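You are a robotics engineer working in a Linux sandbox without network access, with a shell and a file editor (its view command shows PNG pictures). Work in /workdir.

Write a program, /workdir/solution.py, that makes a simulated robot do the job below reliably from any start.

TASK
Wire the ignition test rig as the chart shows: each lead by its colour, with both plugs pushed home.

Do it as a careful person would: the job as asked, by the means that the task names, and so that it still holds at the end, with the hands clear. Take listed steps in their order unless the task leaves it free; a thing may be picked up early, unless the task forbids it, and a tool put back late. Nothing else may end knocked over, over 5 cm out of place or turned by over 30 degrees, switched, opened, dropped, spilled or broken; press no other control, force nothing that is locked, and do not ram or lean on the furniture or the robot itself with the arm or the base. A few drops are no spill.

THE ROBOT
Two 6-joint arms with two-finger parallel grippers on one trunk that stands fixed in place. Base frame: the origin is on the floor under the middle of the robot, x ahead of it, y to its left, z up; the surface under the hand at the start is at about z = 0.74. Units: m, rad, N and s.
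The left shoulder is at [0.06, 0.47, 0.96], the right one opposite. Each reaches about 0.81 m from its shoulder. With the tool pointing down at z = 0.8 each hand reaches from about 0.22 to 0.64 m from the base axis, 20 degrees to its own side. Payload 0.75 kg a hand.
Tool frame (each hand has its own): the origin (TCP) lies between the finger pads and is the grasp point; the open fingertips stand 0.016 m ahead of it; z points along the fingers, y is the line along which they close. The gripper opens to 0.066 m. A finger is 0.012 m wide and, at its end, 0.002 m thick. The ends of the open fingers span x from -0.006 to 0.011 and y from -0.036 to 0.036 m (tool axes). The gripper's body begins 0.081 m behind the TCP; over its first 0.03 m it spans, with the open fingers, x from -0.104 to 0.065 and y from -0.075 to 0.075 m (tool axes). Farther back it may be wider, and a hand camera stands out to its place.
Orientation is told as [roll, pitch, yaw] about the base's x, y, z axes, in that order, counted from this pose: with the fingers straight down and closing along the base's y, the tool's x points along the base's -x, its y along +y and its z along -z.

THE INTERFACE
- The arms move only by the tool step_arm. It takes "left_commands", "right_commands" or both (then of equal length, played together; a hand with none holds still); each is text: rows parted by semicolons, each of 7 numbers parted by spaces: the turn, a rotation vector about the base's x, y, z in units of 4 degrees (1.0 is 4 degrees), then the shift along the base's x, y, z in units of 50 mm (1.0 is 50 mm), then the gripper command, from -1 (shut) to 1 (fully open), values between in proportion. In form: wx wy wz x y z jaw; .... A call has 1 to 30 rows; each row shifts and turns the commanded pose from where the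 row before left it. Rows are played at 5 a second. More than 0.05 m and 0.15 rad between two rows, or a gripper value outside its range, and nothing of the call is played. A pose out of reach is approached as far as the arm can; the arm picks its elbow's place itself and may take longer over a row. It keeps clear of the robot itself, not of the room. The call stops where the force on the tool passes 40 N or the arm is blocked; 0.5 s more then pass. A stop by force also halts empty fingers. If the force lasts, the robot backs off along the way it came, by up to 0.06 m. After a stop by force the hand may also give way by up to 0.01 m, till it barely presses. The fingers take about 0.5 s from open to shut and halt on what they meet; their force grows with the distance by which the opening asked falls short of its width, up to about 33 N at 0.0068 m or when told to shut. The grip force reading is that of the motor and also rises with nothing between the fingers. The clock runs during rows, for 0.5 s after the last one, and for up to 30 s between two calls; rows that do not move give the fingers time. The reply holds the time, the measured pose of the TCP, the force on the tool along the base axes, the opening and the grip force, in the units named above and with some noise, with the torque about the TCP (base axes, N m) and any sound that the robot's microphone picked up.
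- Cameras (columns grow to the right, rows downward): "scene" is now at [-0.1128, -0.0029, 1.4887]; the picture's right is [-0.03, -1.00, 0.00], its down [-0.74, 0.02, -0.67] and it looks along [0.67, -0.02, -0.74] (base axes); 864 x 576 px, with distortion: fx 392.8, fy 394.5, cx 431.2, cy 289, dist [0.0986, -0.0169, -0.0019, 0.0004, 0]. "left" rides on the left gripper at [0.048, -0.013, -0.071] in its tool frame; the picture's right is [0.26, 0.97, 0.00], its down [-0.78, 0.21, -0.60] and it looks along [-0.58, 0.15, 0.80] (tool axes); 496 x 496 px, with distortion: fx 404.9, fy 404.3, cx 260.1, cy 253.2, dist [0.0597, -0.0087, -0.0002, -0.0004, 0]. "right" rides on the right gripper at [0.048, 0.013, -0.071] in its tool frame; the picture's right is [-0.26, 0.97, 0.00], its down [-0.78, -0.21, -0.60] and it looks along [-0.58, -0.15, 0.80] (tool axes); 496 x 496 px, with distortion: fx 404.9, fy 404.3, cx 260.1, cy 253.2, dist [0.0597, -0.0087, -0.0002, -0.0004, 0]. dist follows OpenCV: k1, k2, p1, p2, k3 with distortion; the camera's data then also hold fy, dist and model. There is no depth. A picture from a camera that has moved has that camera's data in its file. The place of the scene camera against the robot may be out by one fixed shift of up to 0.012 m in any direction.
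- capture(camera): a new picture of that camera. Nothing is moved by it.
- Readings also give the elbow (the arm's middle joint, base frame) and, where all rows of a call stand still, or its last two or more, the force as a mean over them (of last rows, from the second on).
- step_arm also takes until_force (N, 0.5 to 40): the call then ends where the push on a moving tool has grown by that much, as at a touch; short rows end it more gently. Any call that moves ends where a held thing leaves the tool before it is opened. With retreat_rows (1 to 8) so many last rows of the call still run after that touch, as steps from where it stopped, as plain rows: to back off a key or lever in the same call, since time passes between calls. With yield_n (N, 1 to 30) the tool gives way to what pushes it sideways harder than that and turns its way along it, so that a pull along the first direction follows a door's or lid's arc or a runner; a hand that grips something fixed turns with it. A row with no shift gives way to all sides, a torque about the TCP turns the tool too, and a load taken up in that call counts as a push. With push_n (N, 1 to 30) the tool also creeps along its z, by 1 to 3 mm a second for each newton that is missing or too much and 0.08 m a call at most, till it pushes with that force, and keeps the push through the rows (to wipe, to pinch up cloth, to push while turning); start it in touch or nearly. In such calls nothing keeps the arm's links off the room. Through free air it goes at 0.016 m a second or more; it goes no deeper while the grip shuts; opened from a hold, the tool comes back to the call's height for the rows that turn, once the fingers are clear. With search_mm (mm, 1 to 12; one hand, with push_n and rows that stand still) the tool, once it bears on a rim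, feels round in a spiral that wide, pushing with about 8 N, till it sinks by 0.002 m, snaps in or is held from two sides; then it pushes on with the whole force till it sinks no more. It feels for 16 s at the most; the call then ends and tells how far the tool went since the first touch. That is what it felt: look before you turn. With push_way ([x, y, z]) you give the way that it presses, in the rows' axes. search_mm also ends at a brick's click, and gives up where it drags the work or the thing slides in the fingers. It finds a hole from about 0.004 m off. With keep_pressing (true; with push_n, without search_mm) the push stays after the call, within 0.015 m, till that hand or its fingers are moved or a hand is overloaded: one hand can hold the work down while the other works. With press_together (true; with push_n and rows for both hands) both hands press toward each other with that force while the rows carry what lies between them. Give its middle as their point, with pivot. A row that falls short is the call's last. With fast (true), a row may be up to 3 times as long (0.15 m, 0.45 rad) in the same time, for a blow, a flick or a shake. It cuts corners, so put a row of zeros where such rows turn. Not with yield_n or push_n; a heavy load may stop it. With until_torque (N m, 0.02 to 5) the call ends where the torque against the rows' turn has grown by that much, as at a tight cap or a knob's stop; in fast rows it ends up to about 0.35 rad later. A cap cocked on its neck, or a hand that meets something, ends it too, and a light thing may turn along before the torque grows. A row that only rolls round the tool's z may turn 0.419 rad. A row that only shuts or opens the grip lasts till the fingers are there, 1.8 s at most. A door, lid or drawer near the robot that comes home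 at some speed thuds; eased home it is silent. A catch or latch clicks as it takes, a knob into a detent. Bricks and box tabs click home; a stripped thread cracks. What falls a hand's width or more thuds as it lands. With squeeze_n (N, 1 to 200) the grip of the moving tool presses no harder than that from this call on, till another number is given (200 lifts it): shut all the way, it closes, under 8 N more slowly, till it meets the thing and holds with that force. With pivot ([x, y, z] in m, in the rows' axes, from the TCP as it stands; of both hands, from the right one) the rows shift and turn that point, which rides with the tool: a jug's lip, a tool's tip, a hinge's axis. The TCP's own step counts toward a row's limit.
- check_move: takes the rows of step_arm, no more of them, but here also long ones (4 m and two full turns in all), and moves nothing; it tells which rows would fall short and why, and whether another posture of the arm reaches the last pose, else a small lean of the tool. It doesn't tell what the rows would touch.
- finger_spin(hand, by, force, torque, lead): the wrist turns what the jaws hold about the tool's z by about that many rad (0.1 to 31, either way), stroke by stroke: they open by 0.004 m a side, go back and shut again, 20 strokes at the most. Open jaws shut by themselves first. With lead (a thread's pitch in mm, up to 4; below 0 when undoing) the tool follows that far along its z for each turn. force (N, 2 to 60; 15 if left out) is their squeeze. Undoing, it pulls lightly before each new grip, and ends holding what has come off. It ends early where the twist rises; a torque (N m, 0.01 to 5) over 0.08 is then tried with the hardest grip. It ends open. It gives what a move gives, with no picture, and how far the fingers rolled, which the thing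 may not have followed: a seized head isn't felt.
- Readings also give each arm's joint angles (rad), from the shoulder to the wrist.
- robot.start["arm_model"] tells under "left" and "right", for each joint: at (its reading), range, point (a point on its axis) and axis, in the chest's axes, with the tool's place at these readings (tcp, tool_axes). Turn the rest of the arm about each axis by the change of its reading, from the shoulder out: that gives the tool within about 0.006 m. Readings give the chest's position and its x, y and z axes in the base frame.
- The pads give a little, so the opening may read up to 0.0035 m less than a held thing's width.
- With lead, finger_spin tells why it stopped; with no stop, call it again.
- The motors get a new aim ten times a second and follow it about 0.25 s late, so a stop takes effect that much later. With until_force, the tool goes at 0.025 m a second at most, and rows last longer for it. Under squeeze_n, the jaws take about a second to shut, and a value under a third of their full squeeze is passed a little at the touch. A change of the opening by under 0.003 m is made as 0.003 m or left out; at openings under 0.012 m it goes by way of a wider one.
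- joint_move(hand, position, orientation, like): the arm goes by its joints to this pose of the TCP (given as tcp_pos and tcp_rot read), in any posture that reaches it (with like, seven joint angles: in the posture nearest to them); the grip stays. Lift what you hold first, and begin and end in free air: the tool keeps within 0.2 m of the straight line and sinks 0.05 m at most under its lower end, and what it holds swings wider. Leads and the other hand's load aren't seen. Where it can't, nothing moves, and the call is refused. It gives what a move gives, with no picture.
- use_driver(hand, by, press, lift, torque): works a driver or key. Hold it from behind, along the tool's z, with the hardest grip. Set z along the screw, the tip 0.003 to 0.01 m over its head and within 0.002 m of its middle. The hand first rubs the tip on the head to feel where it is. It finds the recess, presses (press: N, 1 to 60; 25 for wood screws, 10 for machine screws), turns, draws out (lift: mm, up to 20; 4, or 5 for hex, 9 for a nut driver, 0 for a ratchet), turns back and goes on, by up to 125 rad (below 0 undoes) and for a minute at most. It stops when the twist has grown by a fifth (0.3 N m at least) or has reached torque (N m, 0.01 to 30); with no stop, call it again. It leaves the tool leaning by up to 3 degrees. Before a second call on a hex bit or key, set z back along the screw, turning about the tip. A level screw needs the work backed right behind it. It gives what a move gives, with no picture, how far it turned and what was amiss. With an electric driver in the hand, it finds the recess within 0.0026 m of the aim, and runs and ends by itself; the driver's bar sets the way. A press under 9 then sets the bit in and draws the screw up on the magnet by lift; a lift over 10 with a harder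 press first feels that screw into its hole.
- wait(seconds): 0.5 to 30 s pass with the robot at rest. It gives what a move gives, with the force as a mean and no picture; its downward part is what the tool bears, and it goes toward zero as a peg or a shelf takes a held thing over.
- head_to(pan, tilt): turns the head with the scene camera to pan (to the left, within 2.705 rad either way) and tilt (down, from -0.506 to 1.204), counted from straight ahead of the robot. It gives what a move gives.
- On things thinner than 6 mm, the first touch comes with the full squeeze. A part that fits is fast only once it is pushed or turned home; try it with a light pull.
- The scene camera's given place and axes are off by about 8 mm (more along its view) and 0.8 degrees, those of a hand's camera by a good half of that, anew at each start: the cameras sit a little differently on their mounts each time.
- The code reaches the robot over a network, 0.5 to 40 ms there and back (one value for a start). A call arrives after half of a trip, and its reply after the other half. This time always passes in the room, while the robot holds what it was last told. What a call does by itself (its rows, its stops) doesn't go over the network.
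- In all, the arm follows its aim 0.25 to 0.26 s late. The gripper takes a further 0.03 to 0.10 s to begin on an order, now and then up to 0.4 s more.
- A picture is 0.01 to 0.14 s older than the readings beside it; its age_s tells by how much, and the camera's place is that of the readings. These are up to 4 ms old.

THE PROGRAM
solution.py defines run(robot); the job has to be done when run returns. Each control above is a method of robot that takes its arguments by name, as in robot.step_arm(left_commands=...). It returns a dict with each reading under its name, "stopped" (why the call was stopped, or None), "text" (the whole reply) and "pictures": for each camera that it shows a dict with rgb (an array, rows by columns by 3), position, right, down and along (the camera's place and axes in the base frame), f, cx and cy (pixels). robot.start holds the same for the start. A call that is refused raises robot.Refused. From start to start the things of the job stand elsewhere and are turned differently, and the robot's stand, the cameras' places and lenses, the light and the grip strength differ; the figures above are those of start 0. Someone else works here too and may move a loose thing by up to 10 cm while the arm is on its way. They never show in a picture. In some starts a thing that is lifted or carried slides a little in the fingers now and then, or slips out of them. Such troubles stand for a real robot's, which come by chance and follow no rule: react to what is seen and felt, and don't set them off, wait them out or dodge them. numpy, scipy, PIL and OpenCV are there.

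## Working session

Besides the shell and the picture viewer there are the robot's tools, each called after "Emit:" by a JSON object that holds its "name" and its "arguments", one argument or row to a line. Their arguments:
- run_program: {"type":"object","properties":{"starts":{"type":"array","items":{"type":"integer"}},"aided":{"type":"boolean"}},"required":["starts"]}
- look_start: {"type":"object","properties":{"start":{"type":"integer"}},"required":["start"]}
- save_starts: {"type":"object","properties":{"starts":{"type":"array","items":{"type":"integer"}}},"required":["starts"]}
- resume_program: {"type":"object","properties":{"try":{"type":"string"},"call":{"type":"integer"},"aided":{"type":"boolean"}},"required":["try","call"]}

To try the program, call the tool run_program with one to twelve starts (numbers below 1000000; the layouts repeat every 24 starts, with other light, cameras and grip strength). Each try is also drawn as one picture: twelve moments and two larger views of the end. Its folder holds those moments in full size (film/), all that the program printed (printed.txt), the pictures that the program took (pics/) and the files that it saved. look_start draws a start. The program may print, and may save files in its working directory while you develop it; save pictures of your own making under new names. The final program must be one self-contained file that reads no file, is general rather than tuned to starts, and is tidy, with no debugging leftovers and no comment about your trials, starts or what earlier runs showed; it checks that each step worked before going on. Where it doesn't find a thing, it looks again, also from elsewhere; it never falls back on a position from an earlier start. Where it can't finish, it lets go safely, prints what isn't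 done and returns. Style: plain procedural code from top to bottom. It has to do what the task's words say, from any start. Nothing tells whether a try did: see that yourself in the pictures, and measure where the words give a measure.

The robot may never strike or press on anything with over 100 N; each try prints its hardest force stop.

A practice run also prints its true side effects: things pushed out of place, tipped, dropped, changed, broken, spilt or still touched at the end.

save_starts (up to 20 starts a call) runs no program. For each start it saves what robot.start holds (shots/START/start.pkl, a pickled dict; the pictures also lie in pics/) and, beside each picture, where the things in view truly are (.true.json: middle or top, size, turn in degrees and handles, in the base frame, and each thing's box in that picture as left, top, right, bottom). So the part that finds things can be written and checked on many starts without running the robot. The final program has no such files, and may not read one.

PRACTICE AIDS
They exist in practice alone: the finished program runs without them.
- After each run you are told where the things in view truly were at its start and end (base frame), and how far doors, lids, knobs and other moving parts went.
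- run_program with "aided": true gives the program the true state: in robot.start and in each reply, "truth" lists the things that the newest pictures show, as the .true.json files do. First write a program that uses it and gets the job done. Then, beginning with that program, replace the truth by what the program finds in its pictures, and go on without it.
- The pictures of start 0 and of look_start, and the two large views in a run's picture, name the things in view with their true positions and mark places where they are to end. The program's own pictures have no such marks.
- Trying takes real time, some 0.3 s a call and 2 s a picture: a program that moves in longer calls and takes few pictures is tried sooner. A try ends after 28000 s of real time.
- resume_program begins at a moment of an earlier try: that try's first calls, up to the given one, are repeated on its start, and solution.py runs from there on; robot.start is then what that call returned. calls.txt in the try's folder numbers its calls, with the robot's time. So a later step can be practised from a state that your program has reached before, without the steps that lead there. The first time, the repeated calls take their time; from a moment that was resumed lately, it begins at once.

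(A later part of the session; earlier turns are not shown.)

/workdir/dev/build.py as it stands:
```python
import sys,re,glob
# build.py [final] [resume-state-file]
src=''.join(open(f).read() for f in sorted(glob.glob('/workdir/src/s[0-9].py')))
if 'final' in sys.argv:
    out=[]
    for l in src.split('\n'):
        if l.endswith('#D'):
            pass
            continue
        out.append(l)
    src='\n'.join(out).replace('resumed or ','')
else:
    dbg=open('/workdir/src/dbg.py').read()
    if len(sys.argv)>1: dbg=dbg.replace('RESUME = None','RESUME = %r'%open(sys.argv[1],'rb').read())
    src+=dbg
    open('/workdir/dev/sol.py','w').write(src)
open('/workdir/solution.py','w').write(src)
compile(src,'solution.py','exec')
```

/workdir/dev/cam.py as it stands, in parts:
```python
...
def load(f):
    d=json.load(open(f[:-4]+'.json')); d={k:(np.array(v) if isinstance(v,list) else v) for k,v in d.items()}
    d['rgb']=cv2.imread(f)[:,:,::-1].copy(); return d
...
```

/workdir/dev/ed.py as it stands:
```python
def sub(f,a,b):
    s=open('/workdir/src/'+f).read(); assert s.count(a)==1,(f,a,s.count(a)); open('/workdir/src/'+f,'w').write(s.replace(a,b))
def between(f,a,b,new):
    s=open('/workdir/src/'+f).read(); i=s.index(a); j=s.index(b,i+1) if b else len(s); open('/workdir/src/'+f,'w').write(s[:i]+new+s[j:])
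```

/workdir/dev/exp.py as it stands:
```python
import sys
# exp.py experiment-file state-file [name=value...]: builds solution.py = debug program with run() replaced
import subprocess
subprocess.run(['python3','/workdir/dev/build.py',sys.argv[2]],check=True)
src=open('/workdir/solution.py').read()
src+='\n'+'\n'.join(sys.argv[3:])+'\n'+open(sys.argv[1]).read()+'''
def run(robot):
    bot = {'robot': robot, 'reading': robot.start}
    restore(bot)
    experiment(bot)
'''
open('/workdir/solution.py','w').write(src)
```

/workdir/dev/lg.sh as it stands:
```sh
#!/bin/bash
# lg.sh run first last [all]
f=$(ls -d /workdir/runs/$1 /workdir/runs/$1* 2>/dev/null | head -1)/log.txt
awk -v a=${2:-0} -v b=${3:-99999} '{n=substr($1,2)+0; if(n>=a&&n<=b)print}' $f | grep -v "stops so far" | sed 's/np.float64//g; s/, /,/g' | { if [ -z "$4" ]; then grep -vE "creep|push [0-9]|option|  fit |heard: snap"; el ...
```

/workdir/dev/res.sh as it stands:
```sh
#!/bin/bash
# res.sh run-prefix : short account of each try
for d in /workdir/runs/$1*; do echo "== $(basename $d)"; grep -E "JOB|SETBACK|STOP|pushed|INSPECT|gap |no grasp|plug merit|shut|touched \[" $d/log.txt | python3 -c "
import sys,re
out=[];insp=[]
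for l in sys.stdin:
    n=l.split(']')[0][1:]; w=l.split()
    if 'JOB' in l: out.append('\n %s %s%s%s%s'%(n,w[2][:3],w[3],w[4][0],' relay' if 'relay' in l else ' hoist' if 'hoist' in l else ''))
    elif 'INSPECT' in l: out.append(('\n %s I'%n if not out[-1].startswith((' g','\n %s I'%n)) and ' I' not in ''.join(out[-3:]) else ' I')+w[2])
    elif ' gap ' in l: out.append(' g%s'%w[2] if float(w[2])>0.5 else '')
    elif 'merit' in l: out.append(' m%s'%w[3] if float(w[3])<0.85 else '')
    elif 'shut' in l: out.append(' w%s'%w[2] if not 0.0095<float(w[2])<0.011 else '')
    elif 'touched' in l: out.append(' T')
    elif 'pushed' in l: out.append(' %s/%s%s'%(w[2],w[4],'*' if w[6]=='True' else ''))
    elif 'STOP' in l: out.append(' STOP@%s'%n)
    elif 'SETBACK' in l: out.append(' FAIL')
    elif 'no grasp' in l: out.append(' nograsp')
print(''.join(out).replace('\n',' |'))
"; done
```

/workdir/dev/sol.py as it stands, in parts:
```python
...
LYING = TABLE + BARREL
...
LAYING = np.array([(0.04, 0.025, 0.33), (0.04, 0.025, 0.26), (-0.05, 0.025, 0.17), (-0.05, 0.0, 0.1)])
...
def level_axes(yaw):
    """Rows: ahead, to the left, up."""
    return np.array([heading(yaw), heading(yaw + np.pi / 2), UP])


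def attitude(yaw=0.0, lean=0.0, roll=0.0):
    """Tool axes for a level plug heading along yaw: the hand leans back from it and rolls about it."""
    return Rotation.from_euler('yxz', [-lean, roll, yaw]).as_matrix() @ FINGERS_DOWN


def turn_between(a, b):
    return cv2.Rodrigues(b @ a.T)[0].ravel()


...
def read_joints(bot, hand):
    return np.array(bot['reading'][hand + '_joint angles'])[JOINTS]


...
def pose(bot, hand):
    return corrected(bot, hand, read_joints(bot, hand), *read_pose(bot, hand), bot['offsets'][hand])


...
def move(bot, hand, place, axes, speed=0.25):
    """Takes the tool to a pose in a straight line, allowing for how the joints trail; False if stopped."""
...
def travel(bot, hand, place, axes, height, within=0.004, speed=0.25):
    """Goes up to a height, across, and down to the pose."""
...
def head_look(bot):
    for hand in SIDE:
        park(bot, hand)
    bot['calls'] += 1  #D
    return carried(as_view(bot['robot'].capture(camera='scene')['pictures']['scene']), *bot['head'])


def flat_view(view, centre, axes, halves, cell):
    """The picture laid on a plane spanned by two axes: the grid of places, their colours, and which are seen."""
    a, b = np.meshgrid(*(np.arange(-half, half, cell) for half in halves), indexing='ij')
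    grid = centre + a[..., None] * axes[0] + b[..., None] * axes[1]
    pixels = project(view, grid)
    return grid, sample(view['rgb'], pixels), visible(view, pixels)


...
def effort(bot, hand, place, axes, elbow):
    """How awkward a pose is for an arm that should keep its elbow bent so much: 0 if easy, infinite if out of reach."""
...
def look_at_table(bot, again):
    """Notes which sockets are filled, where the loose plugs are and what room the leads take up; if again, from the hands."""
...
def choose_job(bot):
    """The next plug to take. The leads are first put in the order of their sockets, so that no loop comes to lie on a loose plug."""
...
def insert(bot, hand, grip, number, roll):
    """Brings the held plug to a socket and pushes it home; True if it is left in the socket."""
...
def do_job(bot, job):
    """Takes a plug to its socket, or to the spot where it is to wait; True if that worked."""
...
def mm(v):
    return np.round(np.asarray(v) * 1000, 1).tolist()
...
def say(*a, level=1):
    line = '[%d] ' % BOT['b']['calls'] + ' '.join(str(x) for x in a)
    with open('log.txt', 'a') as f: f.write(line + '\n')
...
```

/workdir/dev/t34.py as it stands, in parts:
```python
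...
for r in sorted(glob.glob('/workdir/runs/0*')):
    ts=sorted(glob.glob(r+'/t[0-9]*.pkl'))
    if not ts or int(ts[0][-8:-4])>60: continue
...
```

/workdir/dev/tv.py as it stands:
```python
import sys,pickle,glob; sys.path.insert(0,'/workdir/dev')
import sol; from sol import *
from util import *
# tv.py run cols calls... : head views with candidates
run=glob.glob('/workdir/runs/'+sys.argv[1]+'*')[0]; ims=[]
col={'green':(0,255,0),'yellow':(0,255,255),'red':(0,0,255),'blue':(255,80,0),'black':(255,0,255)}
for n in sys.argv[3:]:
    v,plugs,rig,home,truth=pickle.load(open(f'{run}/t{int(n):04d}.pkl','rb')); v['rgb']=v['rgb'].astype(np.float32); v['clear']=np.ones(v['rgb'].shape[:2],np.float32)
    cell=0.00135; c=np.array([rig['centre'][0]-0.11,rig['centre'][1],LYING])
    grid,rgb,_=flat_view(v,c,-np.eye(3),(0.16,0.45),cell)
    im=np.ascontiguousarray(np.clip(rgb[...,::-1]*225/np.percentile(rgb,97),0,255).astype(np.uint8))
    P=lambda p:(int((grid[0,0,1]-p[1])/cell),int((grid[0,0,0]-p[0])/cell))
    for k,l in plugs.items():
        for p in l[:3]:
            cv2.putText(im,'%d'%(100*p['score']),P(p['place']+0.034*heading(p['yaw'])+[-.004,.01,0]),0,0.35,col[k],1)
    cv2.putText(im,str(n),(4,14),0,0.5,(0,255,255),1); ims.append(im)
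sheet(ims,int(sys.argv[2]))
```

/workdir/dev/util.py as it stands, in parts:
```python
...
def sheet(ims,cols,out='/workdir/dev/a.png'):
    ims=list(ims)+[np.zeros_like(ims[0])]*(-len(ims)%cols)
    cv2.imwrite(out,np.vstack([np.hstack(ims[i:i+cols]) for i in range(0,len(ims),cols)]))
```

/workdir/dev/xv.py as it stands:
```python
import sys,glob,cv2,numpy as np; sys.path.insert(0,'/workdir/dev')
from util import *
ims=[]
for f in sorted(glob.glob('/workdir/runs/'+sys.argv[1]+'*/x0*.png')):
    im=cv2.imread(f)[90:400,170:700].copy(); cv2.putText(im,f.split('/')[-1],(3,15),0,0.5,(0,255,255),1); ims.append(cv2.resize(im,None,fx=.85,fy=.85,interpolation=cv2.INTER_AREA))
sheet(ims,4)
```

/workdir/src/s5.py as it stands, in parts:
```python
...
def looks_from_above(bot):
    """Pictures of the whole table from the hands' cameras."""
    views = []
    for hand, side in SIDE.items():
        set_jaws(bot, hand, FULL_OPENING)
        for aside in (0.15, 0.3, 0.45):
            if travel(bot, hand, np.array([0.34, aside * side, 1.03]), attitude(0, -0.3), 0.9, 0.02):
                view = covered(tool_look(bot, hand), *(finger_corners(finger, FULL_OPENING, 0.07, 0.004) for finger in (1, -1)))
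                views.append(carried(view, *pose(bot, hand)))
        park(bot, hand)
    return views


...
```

Emit:
{"name": "resume_program", "arguments": {
  "try": "026_start16",
  "call": 966
}}

```text
start 16: the program ran to its end; ended at 1303 s after 288 calls; force stops 0; side effects: none; picture: runs/028_start16/film.png
truly, at the start (base frame, m): green test lead middle [0.369, 0.209, 0.743]; green bullet plug middle [0.462, 0.202, 0.746], turned -116.0 degrees; green bullet plug middle [0.431, 0.139, 0.746], turned -116.0 degrees; yellow test lead middle [0.244, 0.31, 0.743]; yellow bullet plug middle [0.337, 0.3, 0.746], turned -118.0 degrees; yellow bullet plug middle [0.304, 0.239, 0.746], turned -118.0 degrees; red test lead middle [0.249, -0.187, 0.743]; red bullet plug middle [0.339, -0.138, 0.746], turned -82.0 degrees; red bullet plug middle [0.35, -0.208, 0.746], turned -82.0 degrees; blue test lead middle [0.344, 0.065, 0.743]; blue bullet plug middle [0.437, 0.059, 0.746], turned -116.0 degrees; blue bullet plug middle [0.407, -0.004, 0.746], turned -116.0 degrees; black test lead middle [0.335, -0.14, 0.743]; black bullet plug middle [0.419, -0.099, 0.746], turned -86.0 degrees; black bullet plug middle [0.423, -0.169, 0.746], turned -86.0 degrees; wiring chart middle [0.766, 0.117, 0.873], turned -78.0 degrees
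truly, at the end (base frame, m): green test lead middle [0.413, 0.269, 0.755]; green bullet plug middle [0.497, 0.32, 0.766], turned -90.0 degrees; green bullet plug middle [0.497, 0.224, 0.766], turned -90.0 degrees; yellow test lead middle [0.412, 0.127, 0.756]; yellow bullet plug middle [0.497, 0.176, 0.766], turned -90.0 degrees; yellow bullet plug middle [0.497, 0.078, 0.766], turned -90.0 degrees; red test lead middle [0.455, -0.092, 0.766]; red bullet plug middle [0.497, 0.03, 0.766], turned 91.0 degrees; red bullet plug middle [0.497, -0.16, 0.766], turned 91.0 degrees; blue test lead middle [0.412, -0.065, 0.754]; blue bullet plug middle [0.497, -0.018, 0.766], turned -90.0 degrees; blue bullet plug middle [0.497, -0.112, 0.766], turned -91.0 degrees; black test lead middle [0.479, -0.266, 0.759]; black bullet plug middle [0.497, -0.305, 0.766], turned -90.0 degrees; black bullet plug middle [0.497, -0.208, 0.766], turned -90.0 degrees
All five leads are wired and every plug is home.
failed 6 calls 1254
```

```bash
cd /workdir; dev/res.sh 028 | fold -w 220; W=190 dev/lg.sh 028 966 1130 | grep -v '^\[[0-9]*\] $'; ls runs/028*/ | grep -E '^[tm][0-9]' | tr '\n' ' '
```

```text
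== 028_start16
 | 969 bla8r m0.34 FAIL FAIL | 993 bla8r relay m0.42 FAIL | 1000 bla9u | 1000 I9 -19/-18.1* | 1043 bla9r hoist | 1094 bla8r T 22/13.0* | 1160 bla9r T 18/11.9* | 1222 I0 I1 I2 I3 I4 I5 I6 I7 I8 I9
[969] JOB black 8 right lean 0.45 roll -0.0 from [463.6,-263.5,746.0] yaw -1.05 score 0.47 cost 0.2 
[973]   plug merit 0.34 [456.6,-243.2,746.5] [-1.    0.01]
[973] SETBACK
[976] SETBACK
[993] JOB black 8 right lean -0.1 roll 0 from [447.1,-239.5,746.0] yaw 2.23 score 0.59 cost 0.6 relay to [394.9,-209.3,746.0]
[997]   plug merit 0.42 [453.1,-235.5,745.3] [ 1.93 -0.04]
[997] SETBACK
[1000] JOB black 9 unplug
[1000] INSPECT 9 black right
[1003]   plug merit 1.03 [499.7,-300.6,768.7] [0.02 0.05]
[1009]   plug merit 0.93 [499.2,-301.1,768.7] [0.02 0.05]
[1016]   shut 0.0099 seen [499.2,-301.1,768.7] grasp [498.1,-301.4,767.6]
[1017]     push -8 [8.9,0.2,-0.2] [10.6,1.6,5.3] [-0.18,-0.07,-0.15] False
[1018]     push -12 [8.0,0.4,-0.7] [9.3,-0.4,4.8] [0.06,-0.42,0.13] False
[1019]     push -16 [6.0,0.4,-1.8] [12.0,-0.7,5.6] [0.05,-0.45,0.05] False
[1020]    text ['heard: pop']
[1020]     push -19 [-18.2,9.2,-18.3] [1.0,-0.1,2.3] [-0.09,0.09,-0.13] True
[1020]   pushed -19 depth -18.1 snapped True torque [-0.09,0.09,-0.13]
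[1043] JOB black 9 right lean -0.1 roll 0 from [375.1,-301.0,746.0] yaw -2.49 score 0.68 cost -18.4 hoist to [375.8,-289.5,746.0]
[1048]   plug merit 0.90 [388.7,-282.2,750.2] [-5.69  0.03]
[1051]   plug merit 0.99 [387.7,-283.8,752.3] [-5.7   0.07]
[1051]   crowding [(0.0),(0.0),(0.0),(0.0),(0.0),(0.0)] along 0.0 nose True
[1057]   plug merit 1.06 [387.3,-283.5,751.9] [-5.7   0.12]
[1072]   shut 0.0099 seen [387.3,-283.5,748.4] grasp [387.8,-285.6,747.5]
[1094] JOB black 8 right lean 0.58 roll -0.0 from [373.6,-284.5,746.0] yaw 0.39 score 0.60 cost 2.3 
[1099]   plug merit 0.88 [375.3,-272.5,746.8] [ 0.27 -0.03]
[1099]   crowding [(0.0),(0.0),(0.0),(0.0),(0.0),(0.0)] along 0.0 nose True
[1104]   plug merit 0.86 [368.2,-275.3,748.4] [ 0.27 -0.01]
[1117]   shut 0.0106 seen [368.2,-275.3,746.0] grasp [368.2,-278.0,746.6]
[1130]   touched [-2.3,1.8,6.7]
m0993.png t0969.pkl t0976.pkl t0993.pkl t1000.pkl t1043.pkl t1094.pkl t1160.pkl t1222.pkl 
```

```bash
cd /workdir; python3 dev/tv.py 028 2 993 1043 1094 1160 1222; python3 -c "
import cv2,numpy as np,glob
a=cv2.imread('/workdir/dev/a.png');b=cv2.imread(glob.glob('/workdir/runs/028*/m0993.png')[0]);w=max(a.shape[1],b.shape[1])
p=lambda i:np.pad(i,((0,0),(0,w-i.shape[1]),(0,0)))
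fs=sorted(glob.glob('/workdir/runs/028*/pics/*.png')); print([f.split('/')[-1] for f in fs[:14]])
c=np.hstack([cv2.resize(cv2.imread(f)[::-1,::-1],(222,222)) for f in fs if 'scene' not in f][1:7])
cv2.imwrite('/workdir/dev/a.png',np.vstack([p(b),p(c),p(a)]))"
```

```text
['1026_scene.png', '1029_scene.png', '1033_right.png', '1036_scene.png', '1037_scene.png', '1040_left.png', '1042_left.png', '1044_left.png', '1048_right.png', '1050_right.png', '1052_right.png', '1057_right.png', '1060_scene.png', '1063_right.png']
```

View /workdir/dev/a.png

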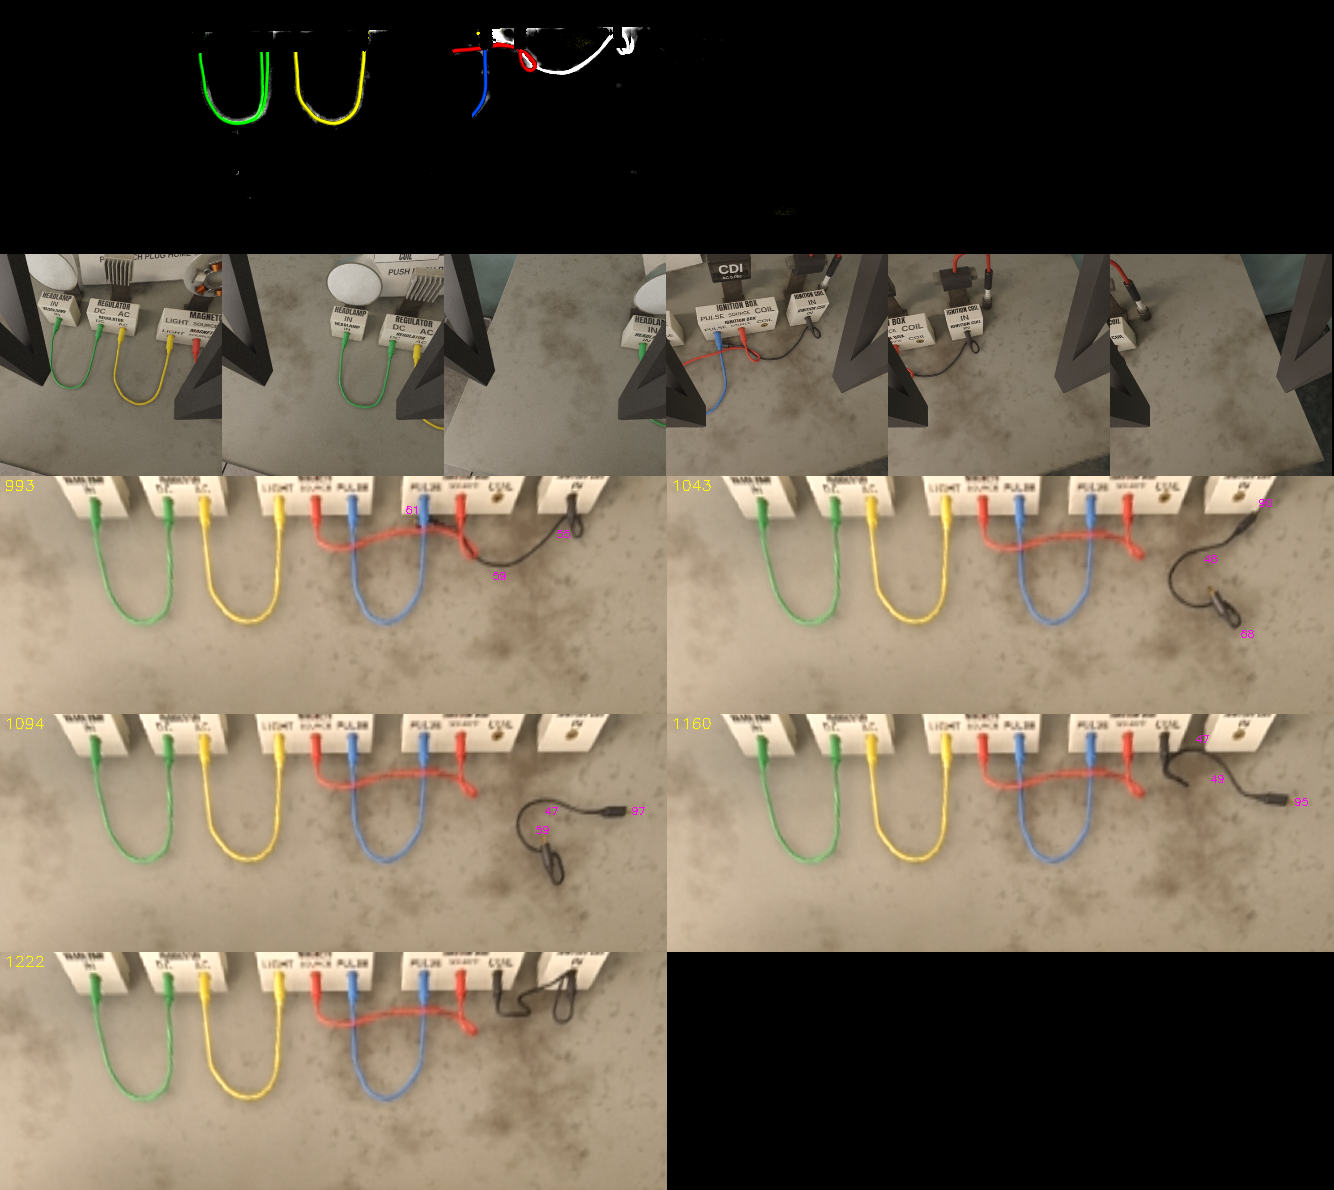

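```bash
cd /workdir/dev; cat > p14.py <<'EOF'
from ed import *
sub('s5.py',"""        for aside in (0.15, 0.3, 0.45):
            if travel(bot, hand, np.array([0.34, aside * side, 1.03]), attitude(0, -0.3), 0.9, 0.02):""","""        for aside, yaw in ((0.42, 0.0), (0.22, 0.0), (0.14, -0.6)):
            if travel(bot, hand, np.array([0.34, aside * side, 1.03]), attitude(yaw * side, -0.3), 0.9, 0.02):""")
EOF
python3 p14.py; cd ..; python3 dev/build.py
```

```text
(no output)
```

Emit:
{"name": "run_program", "arguments": {
  "starts": [40,3,11,15,20,23]
}}

```text
start 40: the program ran to its end; ended at 883 s after 880 calls; force stops 0; side effects: none; picture: runs/029_start40/film.png
truly, at the start (base frame, m): green test lead middle [0.369, 0.209, 0.743]; green bullet plug middle [0.462, 0.202, 0.746], turned -116.0 degrees; green bullet plug middle [0.431, 0.139, 0.746], turned -116.0 degrees; yellow test lead middle [0.244, 0.31, 0.743]; yellow bullet plug middle [0.337, 0.3, 0.746], turned -118.0 degrees; yellow bullet plug middle [0.304, 0.239, 0.746], turned -118.0 degrees; red test lead middle [0.249, -0.187, 0.743]; red bullet plug middle [0.339, -0.138, 0.746], turned -82.0 degrees; red bullet plug middle [0.35, -0.208, 0.746], turned -82.0 degrees; blue test lead middle [0.344, 0.065, 0.743]; blue bullet plug middle [0.437, 0.059, 0.746], turned -116.0 degrees; blue bullet plug middle [0.407, -0.004, 0.746], turned -116.0 degrees; black test lead middle [0.335, -0.14, 0.743]; black bullet plug middle [0.419, -0.099, 0.746], turned -86.0 degrees; black bullet plug middle [0.423, -0.169, 0.746], turned -86.0 degrees
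truly, at the end (base frame, m): green test lead middle [0.413, 0.272, 0.754]; green bullet plug middle [0.497, 0.32, 0.766], turned -90.0 degrees; green bullet plug middle [0.497, 0.224, 0.766], turned -90.0 degrees; yellow test lead middle [0.412, 0.127, 0.756]; yellow bullet plug middle [0.497, 0.176, 0.766], turned -90.0 degrees; yellow bullet plug middle [0.497, 0.078, 0.766], turned -91.0 degrees; red test lead middle [0.412, -0.065, 0.753]; red bullet plug middle [0.497, 0.03, 0.766], turned -89.0 degrees; red bullet plug middle [0.497, -0.16, 0.766], turned -90.0 degrees; blue test lead middle [0.412, -0.064, 0.756]; blue bullet plug middle [0.497, -0.018, 0.766], turned -90.0 degrees; blue bullet plug middle [0.497, -0.112, 0.766], turned -90.0 degrees; black test lead middle [0.413, -0.256, 0.753]; black bullet plug middle [0.497, -0.208, 0.766], turned -90.0 degrees; black bullet plug middle [0.497, -0.305, 0.766], turned -90.0 degrees
All five leads are wired and every plug is home.
failed 0 calls 880

start 3: the program ran to its end; ended at 1030 s after 977 calls; force stops 0; side effects: none; picture: runs/029_start3/film.png
truly, at the start (base frame, m): green test lead middle [0.257, 0.031, 0.743]; green bullet plug middle [0.334, 0.084, 0.746], turned -77.0 degrees; green bullet plug middle [0.349, 0.016, 0.746], turned -78.0 degrees; yellow test lead middle [0.344, 0.343, 0.743]; yellow bullet plug middle [0.435, 0.364, 0.746], turned -100.0 degrees; yellow bullet plug middle [0.423, 0.295, 0.746], turned -100.0 degrees; red test lead middle [0.369, -0.224, 0.743]; red bullet plug middle [0.469, -0.244, 0.746], turned -120.0 degrees; red bullet plug middle [0.434, -0.303, 0.746], turned -121.0 degrees; blue test lead middle [0.335, 0.099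, 0.743]; blue bullet plug middle [0.422, 0.133, 0.746], turned -91.0 degrees; blue bullet plug middle [0.421, 0.063, 0.746], turned -91.0 degrees; black test lead middle [0.362, -0.073, 0.745]; black bullet plug middle [0.436, -0.068, 0.747], turned 106.0 degrees; black bullet plug middle [0.415, -0.139, 0.746], turned 28.0 degrees
truly, at the end (base frame, m): green test lead middle [0.42, 0.265, 0.77]; green bullet plug middle [0.497, 0.224, 0.766], turned -90.0 degrees; green bullet plug middle [0.497, 0.32, 0.766], turned -89.0 degrees; yellow test lead middle [0.412, 0.126, 0.756]; yellow bullet plug middle [0.497, 0.176, 0.766], turned -89.0 degrees; yellow bullet plug middle [0.497, 0.078, 0.766], turned -90.0 degrees; red test lead middle [0.412, -0.065, 0.753]; red bullet plug middle [0.497, 0.03, 0.766], turned -89.0 degrees; red bullet plug middle [0.497, -0.16, 0.766], turned -90.0 degrees; blue test lead middle [0.412, -0.066, 0.757]; blue bullet plug middle [0.497, -0.018, 0.766], turned -89.0 degrees; blue bullet plug middle [0.497, -0.112, 0.766], turned -90.0 degrees; black test lead middle [0.423, -0.252, 0.763]; black bullet plug middle [0.497, -0.208, 0.766], turned 91.0 degrees; black bullet plug middle [0.497, -0.305, 0.766], turned 89.0 degrees
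All five leads are wired and every plug is home.
failed 1 calls 977

start 11: the program ran to its end; ended at 811 s after 790 calls; force stops 0; side effects: none; picture: runs/029_start11/film.png
truly, at the start (base frame, m): green test lead middle [0.298, 0.102, 0.743]; green bullet plug middle [0.375, 0.154, 0.746], turned -79.0 degrees; green bullet plug middle [0.389, 0.085, 0.746], turned -79.0 degrees; yellow test lead middle [0.344, 0.291, 0.743]; yellow bullet plug middle [0.434, 0.318, 0.746], turned -96.0 degrees; yellow bullet plug middle [0.426, 0.248, 0.746], turned -96.0 degrees; red test lead middle [0.262, -0.137, 0.744]; red bullet plug middle [0.365, -0.138, 0.746], turned -110.0 degrees; red bullet plug middle [0.34, -0.205, 0.746], turned -111.0 degrees; blue test lead middle [0.322, 0.008, 0.743]; blue bullet plug middle [0.406, 0.049, 0.746], turned -86.0 degrees; blue bullet plug middle [0.411, -0.021, 0.746], turned -86.0 degrees; black test lead middle [0.348, -0.134, 0.743]; black bullet plug middle [0.431, -0.092, 0.746], turned -85.0 degrees; black bullet plug middle [0.436, -0.162, 0.746], turned -85.0 degrees
truly, at the end (base frame, m): green test lead middle [0.413, 0.27, 0.754]; green bullet plug middle [0.497, 0.32, 0.766], turned -89.0 degrees; green bullet plug middle [0.497, 0.224, 0.766], turned -90.0 degrees; yellow test lead middle [0.412, 0.127, 0.756]; yellow bullet plug middle [0.497, 0.176, 0.766], turned -90.0 degrees; yellow bullet plug middle [0.497, 0.078, 0.766], turned -90.0 degrees; red test lead middle [0.412, -0.064, 0.753]; red bullet plug middle [0.497, 0.03, 0.766], turned -89.0 degrees; red bullet plug middle [0.497, -0.16, 0.766], turned -90.0 degrees; blue test lead middle [0.412, -0.065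, 0.756]; blue bullet plug middle [0.497, -0.018, 0.766], turned -90.0 degrees; blue bullet plug middle [0.497, -0.112, 0.766], turned -90.0 degrees; black test lead middle [0.413, -0.254, 0.755]; black bullet plug middle [0.497, -0.208, 0.766], turned -90.0 degrees; black bullet plug middle [0.497, -0.305, 0.766], turned -91.0 degrees
All five leads are wired and every plug is home.
failed 0 calls 790

start 15: the program ran to its end; ended at 1059 s after 1017 calls; force stops 0; side effects: none; picture: runs/029_start15/film.png
truly, at the start (base frame, m): green test lead middle [0.262, 0.022, 0.743]; green bullet plug middle [0.353, 0.043, 0.746], turned -99.0 degrees; green bullet plug middle [0.342, -0.026, 0.746], turned -99.0 degrees; yellow test lead middle [0.362, 0.27, 0.743]; yellow bullet plug middle [0.455, 0.273, 0.746], turned -111.0 degrees; yellow bullet plug middle [0.43, 0.208, 0.746], turned -110.0 degrees; red test lead middle [0.304, -0.262, 0.743]; red bullet plug middle [0.405, -0.284, 0.746], turned -122.0 degrees; red bullet plug middle [0.367, -0.343, 0.746], turned -122.0 degrees; blue test lead middle [0.36, -0.011, 0.743]; blue bullet plug middle [0.436, 0.049, 0.746], turned -81.0 degrees; blue bullet plug middle [0.447, -0.02, 0.746], turned -81.0 degrees; black test lead middle [0.343, -0.165, 0.743]; black bullet plug middle [0.431, -0.133, 0.746], turned -92.0 degrees; black bullet plug middle [0.428, -0.203, 0.746], turned -92.0 degrees
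truly, at the end (base frame, m): green test lead middle [0.48, 0.254, 0.79]; green bullet plug middle [0.497, 0.27, 0.766], turned -91.0 degrees; green bullet plug middle [0.497, 0.175, 0.766], turned 51.0 degrees; yellow test lead middle [0.413, 0.077, 0.755]; yellow bullet plug middle [0.497, 0.126, 0.766], turned -90.0 degrees; yellow bullet plug middle [0.497, 0.028, 0.766], turned -90.0 degrees; red test lead middle [0.412, -0.115, 0.753]; red bullet plug middle [0.497, -0.02, 0.766], turned -89.0 degrees; red bullet plug middle [0.497, -0.21, 0.766], turned -90.0 degrees; blue test lead middle [0.413, -0.125, 0.757]; blue bullet plug middle [0.497, -0.068, 0.766], turned -90.0 degrees; blue bullet plug middle [0.497, -0.162, 0.766], turned -90.0 degrees; black test lead middle [0.413, -0.306, 0.754]; black bullet plug middle [0.497, -0.258, 0.766], turned -90.0 degrees; black bullet plug middle [0.497, -0.355, 0.766], turned -91.0 degrees
All five leads are wired and every plug is home.
failed 1 calls 1017

start 20: the program ran to its end; ended at 793 s after 769 calls; force stops 0; side effects: none; picture: runs/029_start20/film.png
truly, at the start (base frame, m): green test lead middle [0.353, 0.113, 0.743]; green bullet plug middle [0.423, 0.173, 0.746], turned -72.0 degrees; green bullet plug middle [0.445, 0.107, 0.746], turned -72.0 degrees; yellow test lead middle [0.365, 0.347, 0.743]; yellow bullet plug middle [0.457, 0.328, 0.746], turned -124.0 degrees; yellow bullet plug middle [0.418, 0.27, 0.746], turned -124.0 degrees; red test lead middle [0.317, -0.299, 0.743]; red bullet plug middle [0.399, -0.236, 0.746], turned -72.0 degrees; red bullet plug middle [0.42, -0.303, 0.746], turned -72.0 degrees; blue test lead middle [0.374, -0.009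, 0.743]; blue bullet plug middle [0.459, 0.007, 0.746], turned -92.0 degrees; blue bullet plug middle [0.457, -0.062, 0.746], turned -92.0 degrees; black test lead middle [0.262, -0.02, 0.743]; black bullet plug middle [0.347, 0.018, 0.746], turned -88.0 degrees; black bullet plug middle [0.349, -0.052, 0.746], turned -88.0 degrees
truly, at the end (base frame, m): green test lead middle [0.413, 0.271, 0.754]; green bullet plug middle [0.497, 0.32, 0.766], turned -90.0 degrees; green bullet plug middle [0.497, 0.224, 0.766], turned -90.0 degrees; yellow test lead middle [0.412, 0.127, 0.756]; yellow bullet plug middle [0.497, 0.176, 0.766], turned -90.0 degrees; yellow bullet plug middle [0.497, 0.078, 0.766], turned -90.0 degrees; red test lead middle [0.411, -0.065, 0.757]; red bullet plug middle [0.496, 0.029, 0.766], turned -88.0 degrees; red bullet plug middle [0.497, -0.16, 0.766], turned -91.0 degrees; blue test lead middle [0.413, -0.052, 0.757]; blue bullet plug middle [0.497, -0.018, 0.766], turned -90.0 degrees; blue bullet plug middle [0.497, -0.112, 0.766], turned -90.0 degrees; black test lead middle [0.413, -0.256, 0.753]; black bullet plug middle [0.497, -0.208, 0.766], turned -90.0 degrees; black bullet plug middle [0.497, -0.305, 0.766], turned -90.0 degrees
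All five leads are wired and every plug is home.
failed 0 calls 769

start 23: the program ran to its end; ended at 1216 s after 1147 calls; force stops 0; side effects: none; picture: runs/029_start23/film.png
truly, at the start (base frame, m): green test lead middle [0.32, 0.115, 0.743]; green bullet plug middle [0.408, 0.146, 0.746], turned -93.0 degrees; green bullet plug middle [0.404, 0.076, 0.746], turned -93.0 degrees; yellow test lead middle [0.305, 0.318, 0.743]; yellow bullet plug middle [0.391, 0.355, 0.746], turned -89.0 degrees; yellow bullet plug middle [0.392, 0.285, 0.746], turned -89.0 degrees; red test lead middle [0.257, -0.21, 0.743]; red bullet plug middle [0.357, -0.235, 0.746], turned -124.0 degrees; red bullet plug middle [0.318, -0.293, 0.746], turned -124.0 degrees; blue test lead middle [0.314, -0.021, 0.743]; blue bullet plug middle [0.401, 0.012, 0.746], turned -91.0 degrees; blue bullet plug middle [0.399, -0.058, 0.746], turned -91.0 degrees; black test lead middle [0.33, -0.179, 0.743]; black bullet plug middle [0.394, -0.143, 0.746], turned -63.0 degrees; black bullet plug middle [0.426, -0.205, 0.746], turned -63.0 degrees
truly, at the end (base frame, m): green test lead middle [0.416, 0.264, 0.754]; green bullet plug middle [0.497, 0.32, 0.766], turned -90.0 degrees; green bullet plug middle [0.497, 0.224, 0.766], turned -90.0 degrees; yellow test lead middle [0.412, 0.126, 0.756]; yellow bullet plug middle [0.497, 0.176, 0.766], turned -89.0 degrees; yellow bullet plug middle [0.497, 0.078, 0.766], turned -90.0 degrees; red test lead middle [0.412, -0.065, 0.754]; red bullet plug middle [0.497, 0.03, 0.766], turned -89.0 degrees; red bullet plug middle [0.497, -0.16, 0.766], turned -90.0 degrees; blue test lead middle [0.412, -0.066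, 0.757]; blue bullet plug middle [0.497, -0.018, 0.766], turned -89.0 degrees; blue bullet plug middle [0.497, -0.112, 0.766], turned -90.0 degrees; black test lead middle [0.422, -0.232, 0.754]; black bullet plug middle [0.497, -0.208, 0.766], turned -89.0 degrees; black bullet plug middle [0.497, -0.305, 0.766], turned -89.0 degrees
All five leads are wired and every plug is home.
failed 3 calls 1147
```

```bash
cd /workdir; dev/res.sh 029 | fold -w 220; cat > dev/sortview.py <<'EOF'
# sortview.py RUN n: the first n head views of each try in a batch, small
import sys,pickle,glob; sys.path.insert(0,'/workdir/dev')
import sol; from sol import *
from util import *
n=int(sys.argv[2]); ims=[]
for run in sorted(glob.glob('/workdir/runs/'+sys.argv[1]+'*')):
    fs=sorted(glob.glob(run+'/t[0-9]*.pkl')); 
    for f in (fs[1:n]+fs[-1:]):
        v,plugs,rig,home,truth=pickle.load(open(f,'rb')); v['rgb']=v['rgb'].astype(np.float32); v['clear']=np.ones(v['rgb'].shape[:2],np.float32)
        rgb=flat_view(v,np.array([rig['centre'][0]-0.13,rig['centre'][1],LYING]),-np.eye(3),(0.17,0.58),0.0026)[1][:130,:446]
        im=np.ascontiguousarray(np.clip(rgb[...,::-1]*225/np.percentile(rgb,97),0,255).astype(np.uint8))
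        cv2.putText(im,run.split('start')[1]+':'+f[-8:-4],(3,12),0,0.4,(0,255,255),1); ims.append(im)
sheet(ims,min(n,4))
EOF
python3 dev/sortview.py 029 8
```

```text
== 029_start11
 | 37 gre0l hoist | 81 bla9r hoist | 122 bla8r T 20/12.2* | 184 bla9r T 8/1.9 T 16/11.9* | 268 blu6r T 18/12.6* | 330 blu5r T 16/12.5* | 386 red4r T 16/12.8* | 448 red7r T 20/12.0* | 511 yel3l T 20/12.6* | 575 yel2l T 20
/12.2* | 636 gre1l T 20/12.3* | 700 gre0l T 14/12.3* | 758 I0 I1 I2 I3 I4 I5 I6 I7 I8 I9
== 029_start15
 | 37 bla9r hoist | 81 gre1l hoist | 124 gre1l hoist | 171 blu6r T 18/12.3* | 231 blu5r T 18/12.4* | 294 red4r T 18/12.6* | 353 red7r T 20/12.3* | 414 yel3l T 18/12.7* | 474 yel2l T 8/0.7 T 16/12.2* | 561 gre1l T 8/0.2 T
 20/12.0* | 649 gre0l T 8/2.0 T FAIL | 740 gre0l T 18/12.2* | 806 bla8r T 8/0.3 T 24/12.7* | 896 bla9r T 8/0.2 T 20/12.0* | 982 I0 I1 I2 I3 I4 I5 I6 I7 I8 I9
== 029_start20
 | 37 gre0l hoist | 80 bla9r hoist | 120 blu5r T STOP@178 18/12.2* | 184 blu6r T 20/12.1* | 245 red4r T STOP@298 18/10.3 10/11.1* | 310 red7r T 20/12.4* | 372 bla8r T 18/12.4* | 431 bla9r T 20/12.6* | 488 yel3l T 18/12.2
* | 546 yel2l T 20/11.9* | 609 gre1l T 20/12.0* | 674 gre0l T 18/12.1* | 736 I0 I1 I2 I3 I4 g0.8 I5 I6 I7 I8 I9
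== 029_start23
 | 37 gre0l hoist | 81 gre0l hoist | 124 gre1l hoist | 170 bla8r hoist | 210 blu6r T 18/12.2* | 271 blu5r T 18/12.3* | 332 yel3l T 20/12.4* | 397 yel2l T 20/12.8* | 457 red4r T STOP@509 18/11.8* | 515 red7r T 18/12.2* | 
576 bla8r T 18/12.2* | 634 bla9r T 18/12.0* | 692 gre1l T 20/12.2* | 754 gre0l T FAIL | 820 gre0l T FAIL | 895 gre0l T FAIL | 952 gre1u | 952 I1 -19/-23.6* | 996 gre0l T 20/12.3* | 1056 gre1l T 20/12.3* | 1114 I0 I1 I2 I
3 I4 I5 I6 I7 I8 I9
== 029_start3
 | 37 gre1l hoist | 85 bla8r hoist | 127 red7r hoist | 173 red4r T STOP@234 18/12.2* | 240 red7r T 20/11.9* | 300 blu6r T 20/12.3* | 366 blu5r T 20/12.0* | 431 yel3l T 18/12.1* | 494 yel2l T 20/12.0* | 556 gre1l T 18/12.
4* | 620 gre0l relay | 664 gre0l relay | 705 gre0l m0.70 T FAIL | 767 gre0l T 20/12.4* | 828 bla8r T 20/12.3* | 886 bla9r T 18/11.8* | 945 I0 I1 I2 I3 I4 I5 I6 I7 I8 I9
== 029_start40
 | 37 bla9r hoist | 82 gre0l hoist | 127 red7r hoist | 171 blu6r T 18/12.1* | 238 blu5r T 20/12.2* | 305 red4r T 18/12.6* | 368 red7r T 18/12.4* | 427 bla8r T 18/12.6* | 487 bla9r T 18/12.6* | 546 yel3l T STOP@604 20/12.
4* | 610 yel2l T 16/12.0* | 671 gre1l T 8/0.0 T 8/0.3 T 20/12.2* | 791 gre0l T 14/12.2* | 848 I0 I1 I2 I3 I4 I5 I6 I7 I8 I9
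```

View /workdir/dev/a.png

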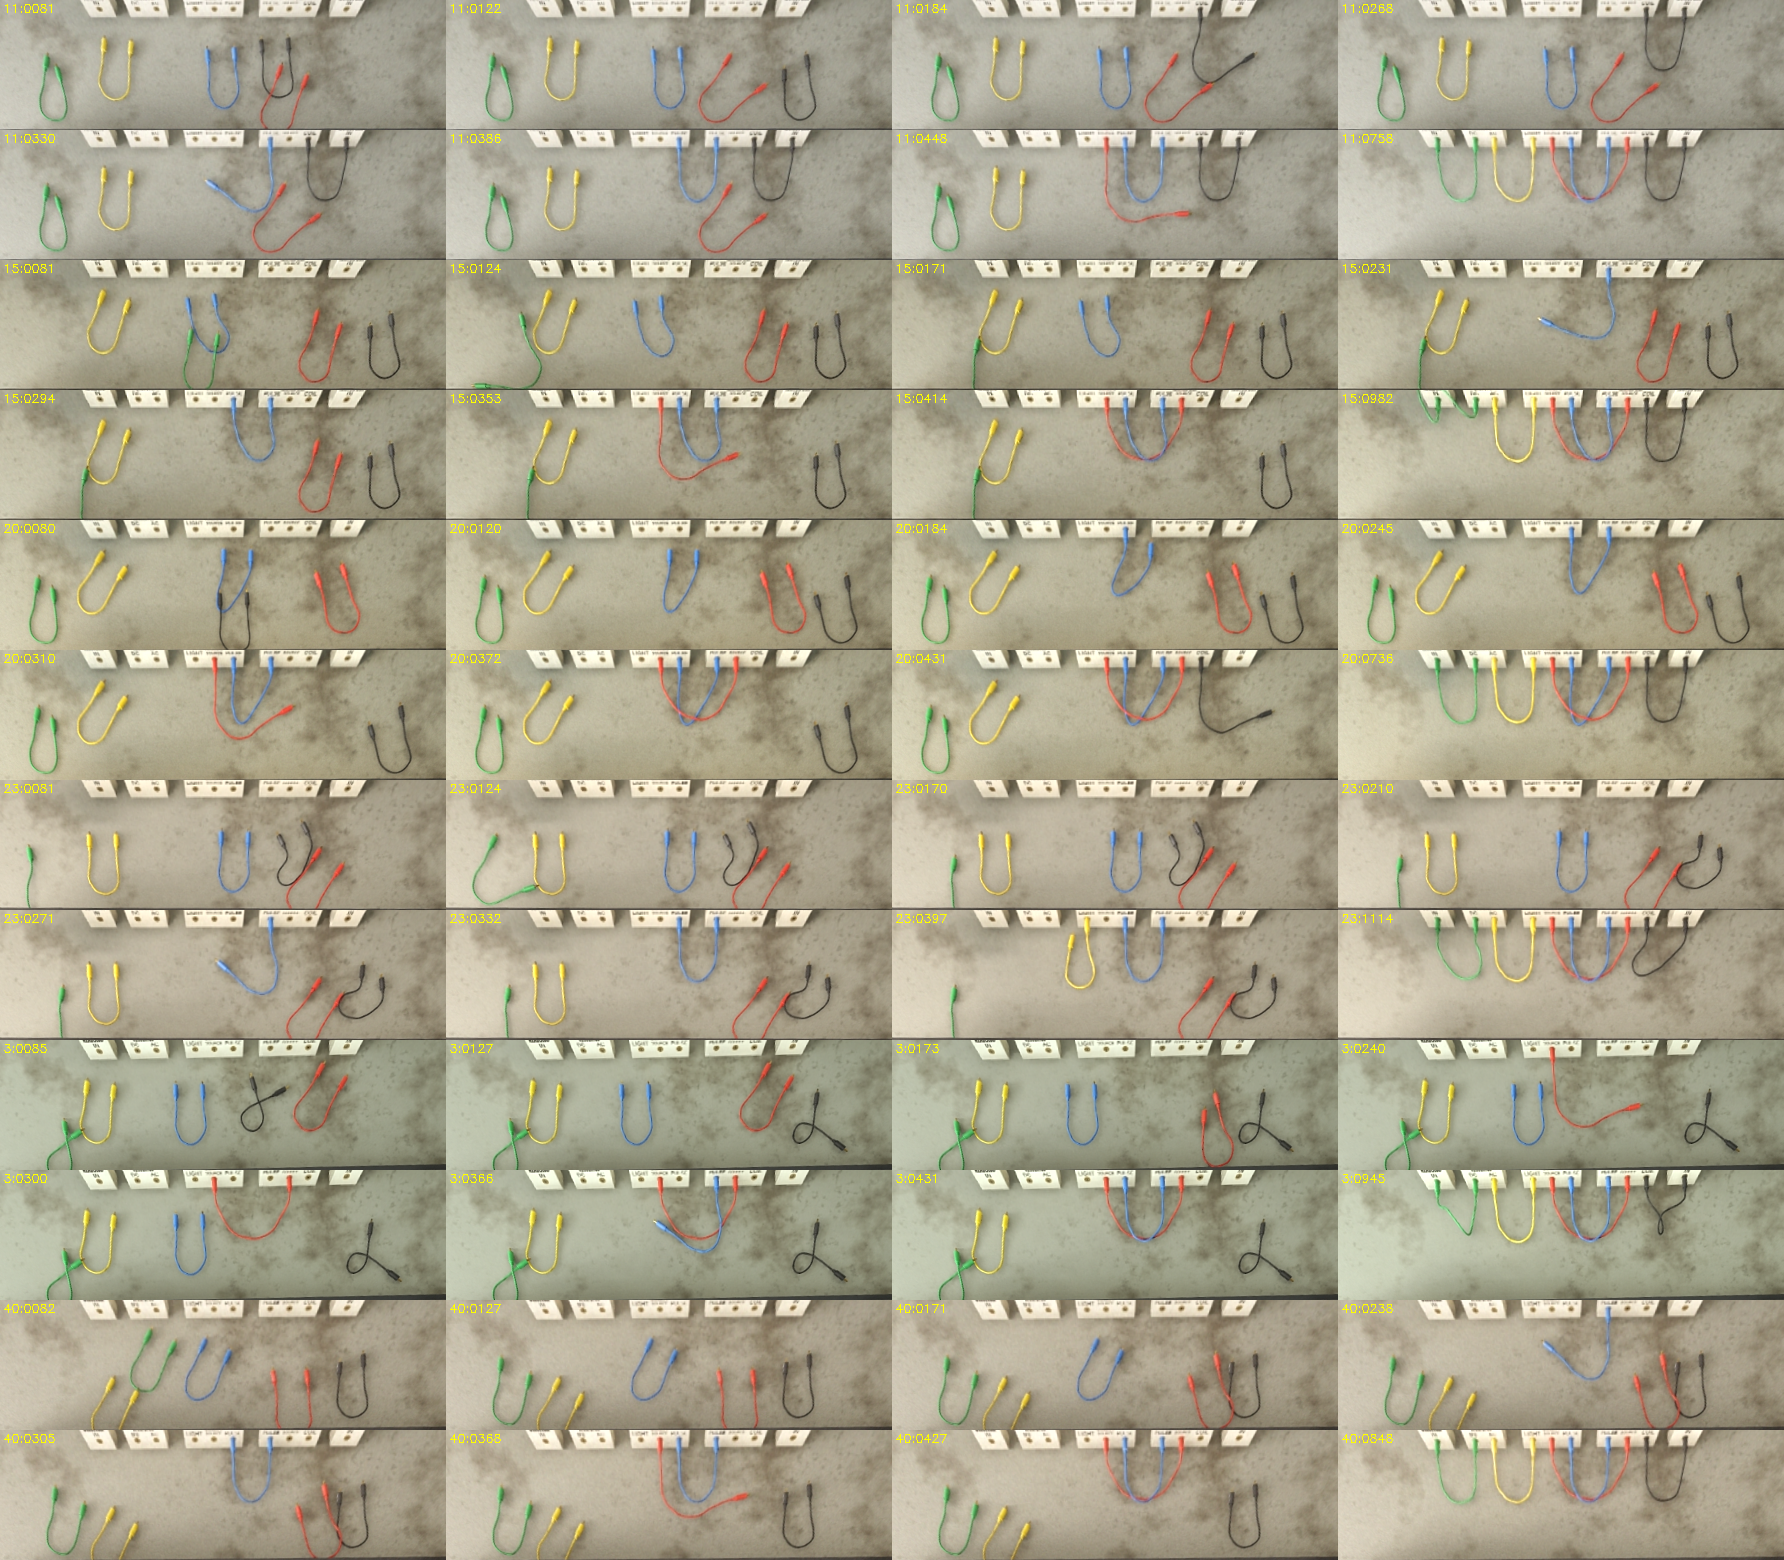

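```bash
cd /workdir; cat > dev/e11.py <<'EOF'
def snap(bot, tag):
    pic = bot['robot'].capture(camera='scene')['pictures']['scene']; bot['calls'] += 1
    cv2.imwrite('x%04d_%s.png' % (bot['calls'], tag), np.asarray(pic['rgb'])[:, :, ::-1])

def hoist(bot, hand, spot, axes, twin):
    way = spot + LAYING * [1, twin, 1] @ level_axes(bot['rig']['yaw'])
    tops = np.linspace(np.r_[pose(bot, hand)[0][:2], way[0, 2]], way[0], 11)
    top = next((top for top in tops if effort(bot, hand, top, axes, 0.7) < 1), way[0])
    for k, stop in enumerate([top, *way]):
        move(bot, hand, stop, axes, 0.12); snap(bot, 'p%d' % k)
        say('hoist', k, mm(stop), mm(pose(bot, hand)[0]), read_joints(bot, hand).round(2), turn_between(pose(bot, hand)[1], axes).round(2))
        if k == 1: snap(bot, 'b'); time.sleep(0.3); snap(bot, 'c')
    return True

def experiment(bot):
    for k in range(2):
        look_at_table(bot, False); job = choose_job(bot); say('JOB', job['colour'], job['twin'], mm(job['spot'])); do_job(bot, job); head_look(bot); snap(bot, 'end')
EOF
python3 dev/exp.py dev/e11.py runs/029_start23/state0036.pkl; sed -i 's/\[90:400,170:700\]/[90:420,40:720]/; s/fx=.85,fy=.85/fx=.66,fy=.66/' dev/xv.py
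```

```text
(no output)
```

Emit:
{"name": "resume_program", "arguments": {
  "try": "029_start23",
  "call": 36
}}

```text
start 23: the program ran to its end; ended at 169 s after 100 calls; force stops 0; side effects: none; picture: runs/030_start23/film.png
truly, at the start (base frame, m): green test lead middle [0.32, 0.115, 0.743]; green bullet plug middle [0.408, 0.146, 0.746], turned -93.0 degrees; green bullet plug middle [0.404, 0.076, 0.746], turned -93.0 degrees; yellow test lead middle [0.305, 0.318, 0.743]; yellow bullet plug middle [0.391, 0.355, 0.746], turned -89.0 degrees; yellow bullet plug middle [0.392, 0.285, 0.746], turned -89.0 degrees; red test lead middle [0.257, -0.21, 0.743]; red bullet plug middle [0.357, -0.235, 0.746], turned -124.0 degrees; red bullet plug middle [0.318, -0.293, 0.746], turned -124.0 degrees; blue test lead middle [0.314, -0.021, 0.743]; blue bullet plug middle [0.401, 0.012, 0.746], turned -91.0 degrees; blue bullet plug middle [0.399, -0.058, 0.746], turned -91.0 degrees; black test lead middle [0.33, -0.179, 0.743]; black bullet plug middle [0.394, -0.143, 0.746], turned -63.0 degrees; black bullet plug middle [0.426, -0.205, 0.746], turned -63.0 degrees
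truly, at the end (base frame, m): green test lead middle [0.289, 0.483, 0.743]; green bullet plug middle [0.39, 0.506, 0.746], turned -94.0 degrees; green bullet plug middle [0.358, 0.435, 0.746], turned -94.0 degrees; yellow test lead middle [0.305, 0.318, 0.743]; yellow bullet plug middle [0.391, 0.355, 0.746], turned -89.0 degrees; yellow bullet plug middle [0.392, 0.285, 0.746], turned -89.0 degrees; red test lead middle [0.257, -0.21, 0.743]; red bullet plug middle [0.357, -0.235, 0.746], turned -124.0 degrees; red bullet plug middle [0.318, -0.293, 0.746], turned -124.0 degrees; blue test lead middle [0.314, -0.021, 0.743]; blue bullet plug middle [0.401, 0.012, 0.746], turned -91.0 degrees; blue bullet plug middle [0.399, -0.058, 0.746], turned -91.0 degrees; black test lead middle [0.298, -0.317, 0.747]; black bullet plug middle [0.392, -0.354, 0.746], turned -107.0 degrees; black bullet plug middle [0.265, -0.414, 0.746], turned -147.0 degrees
```

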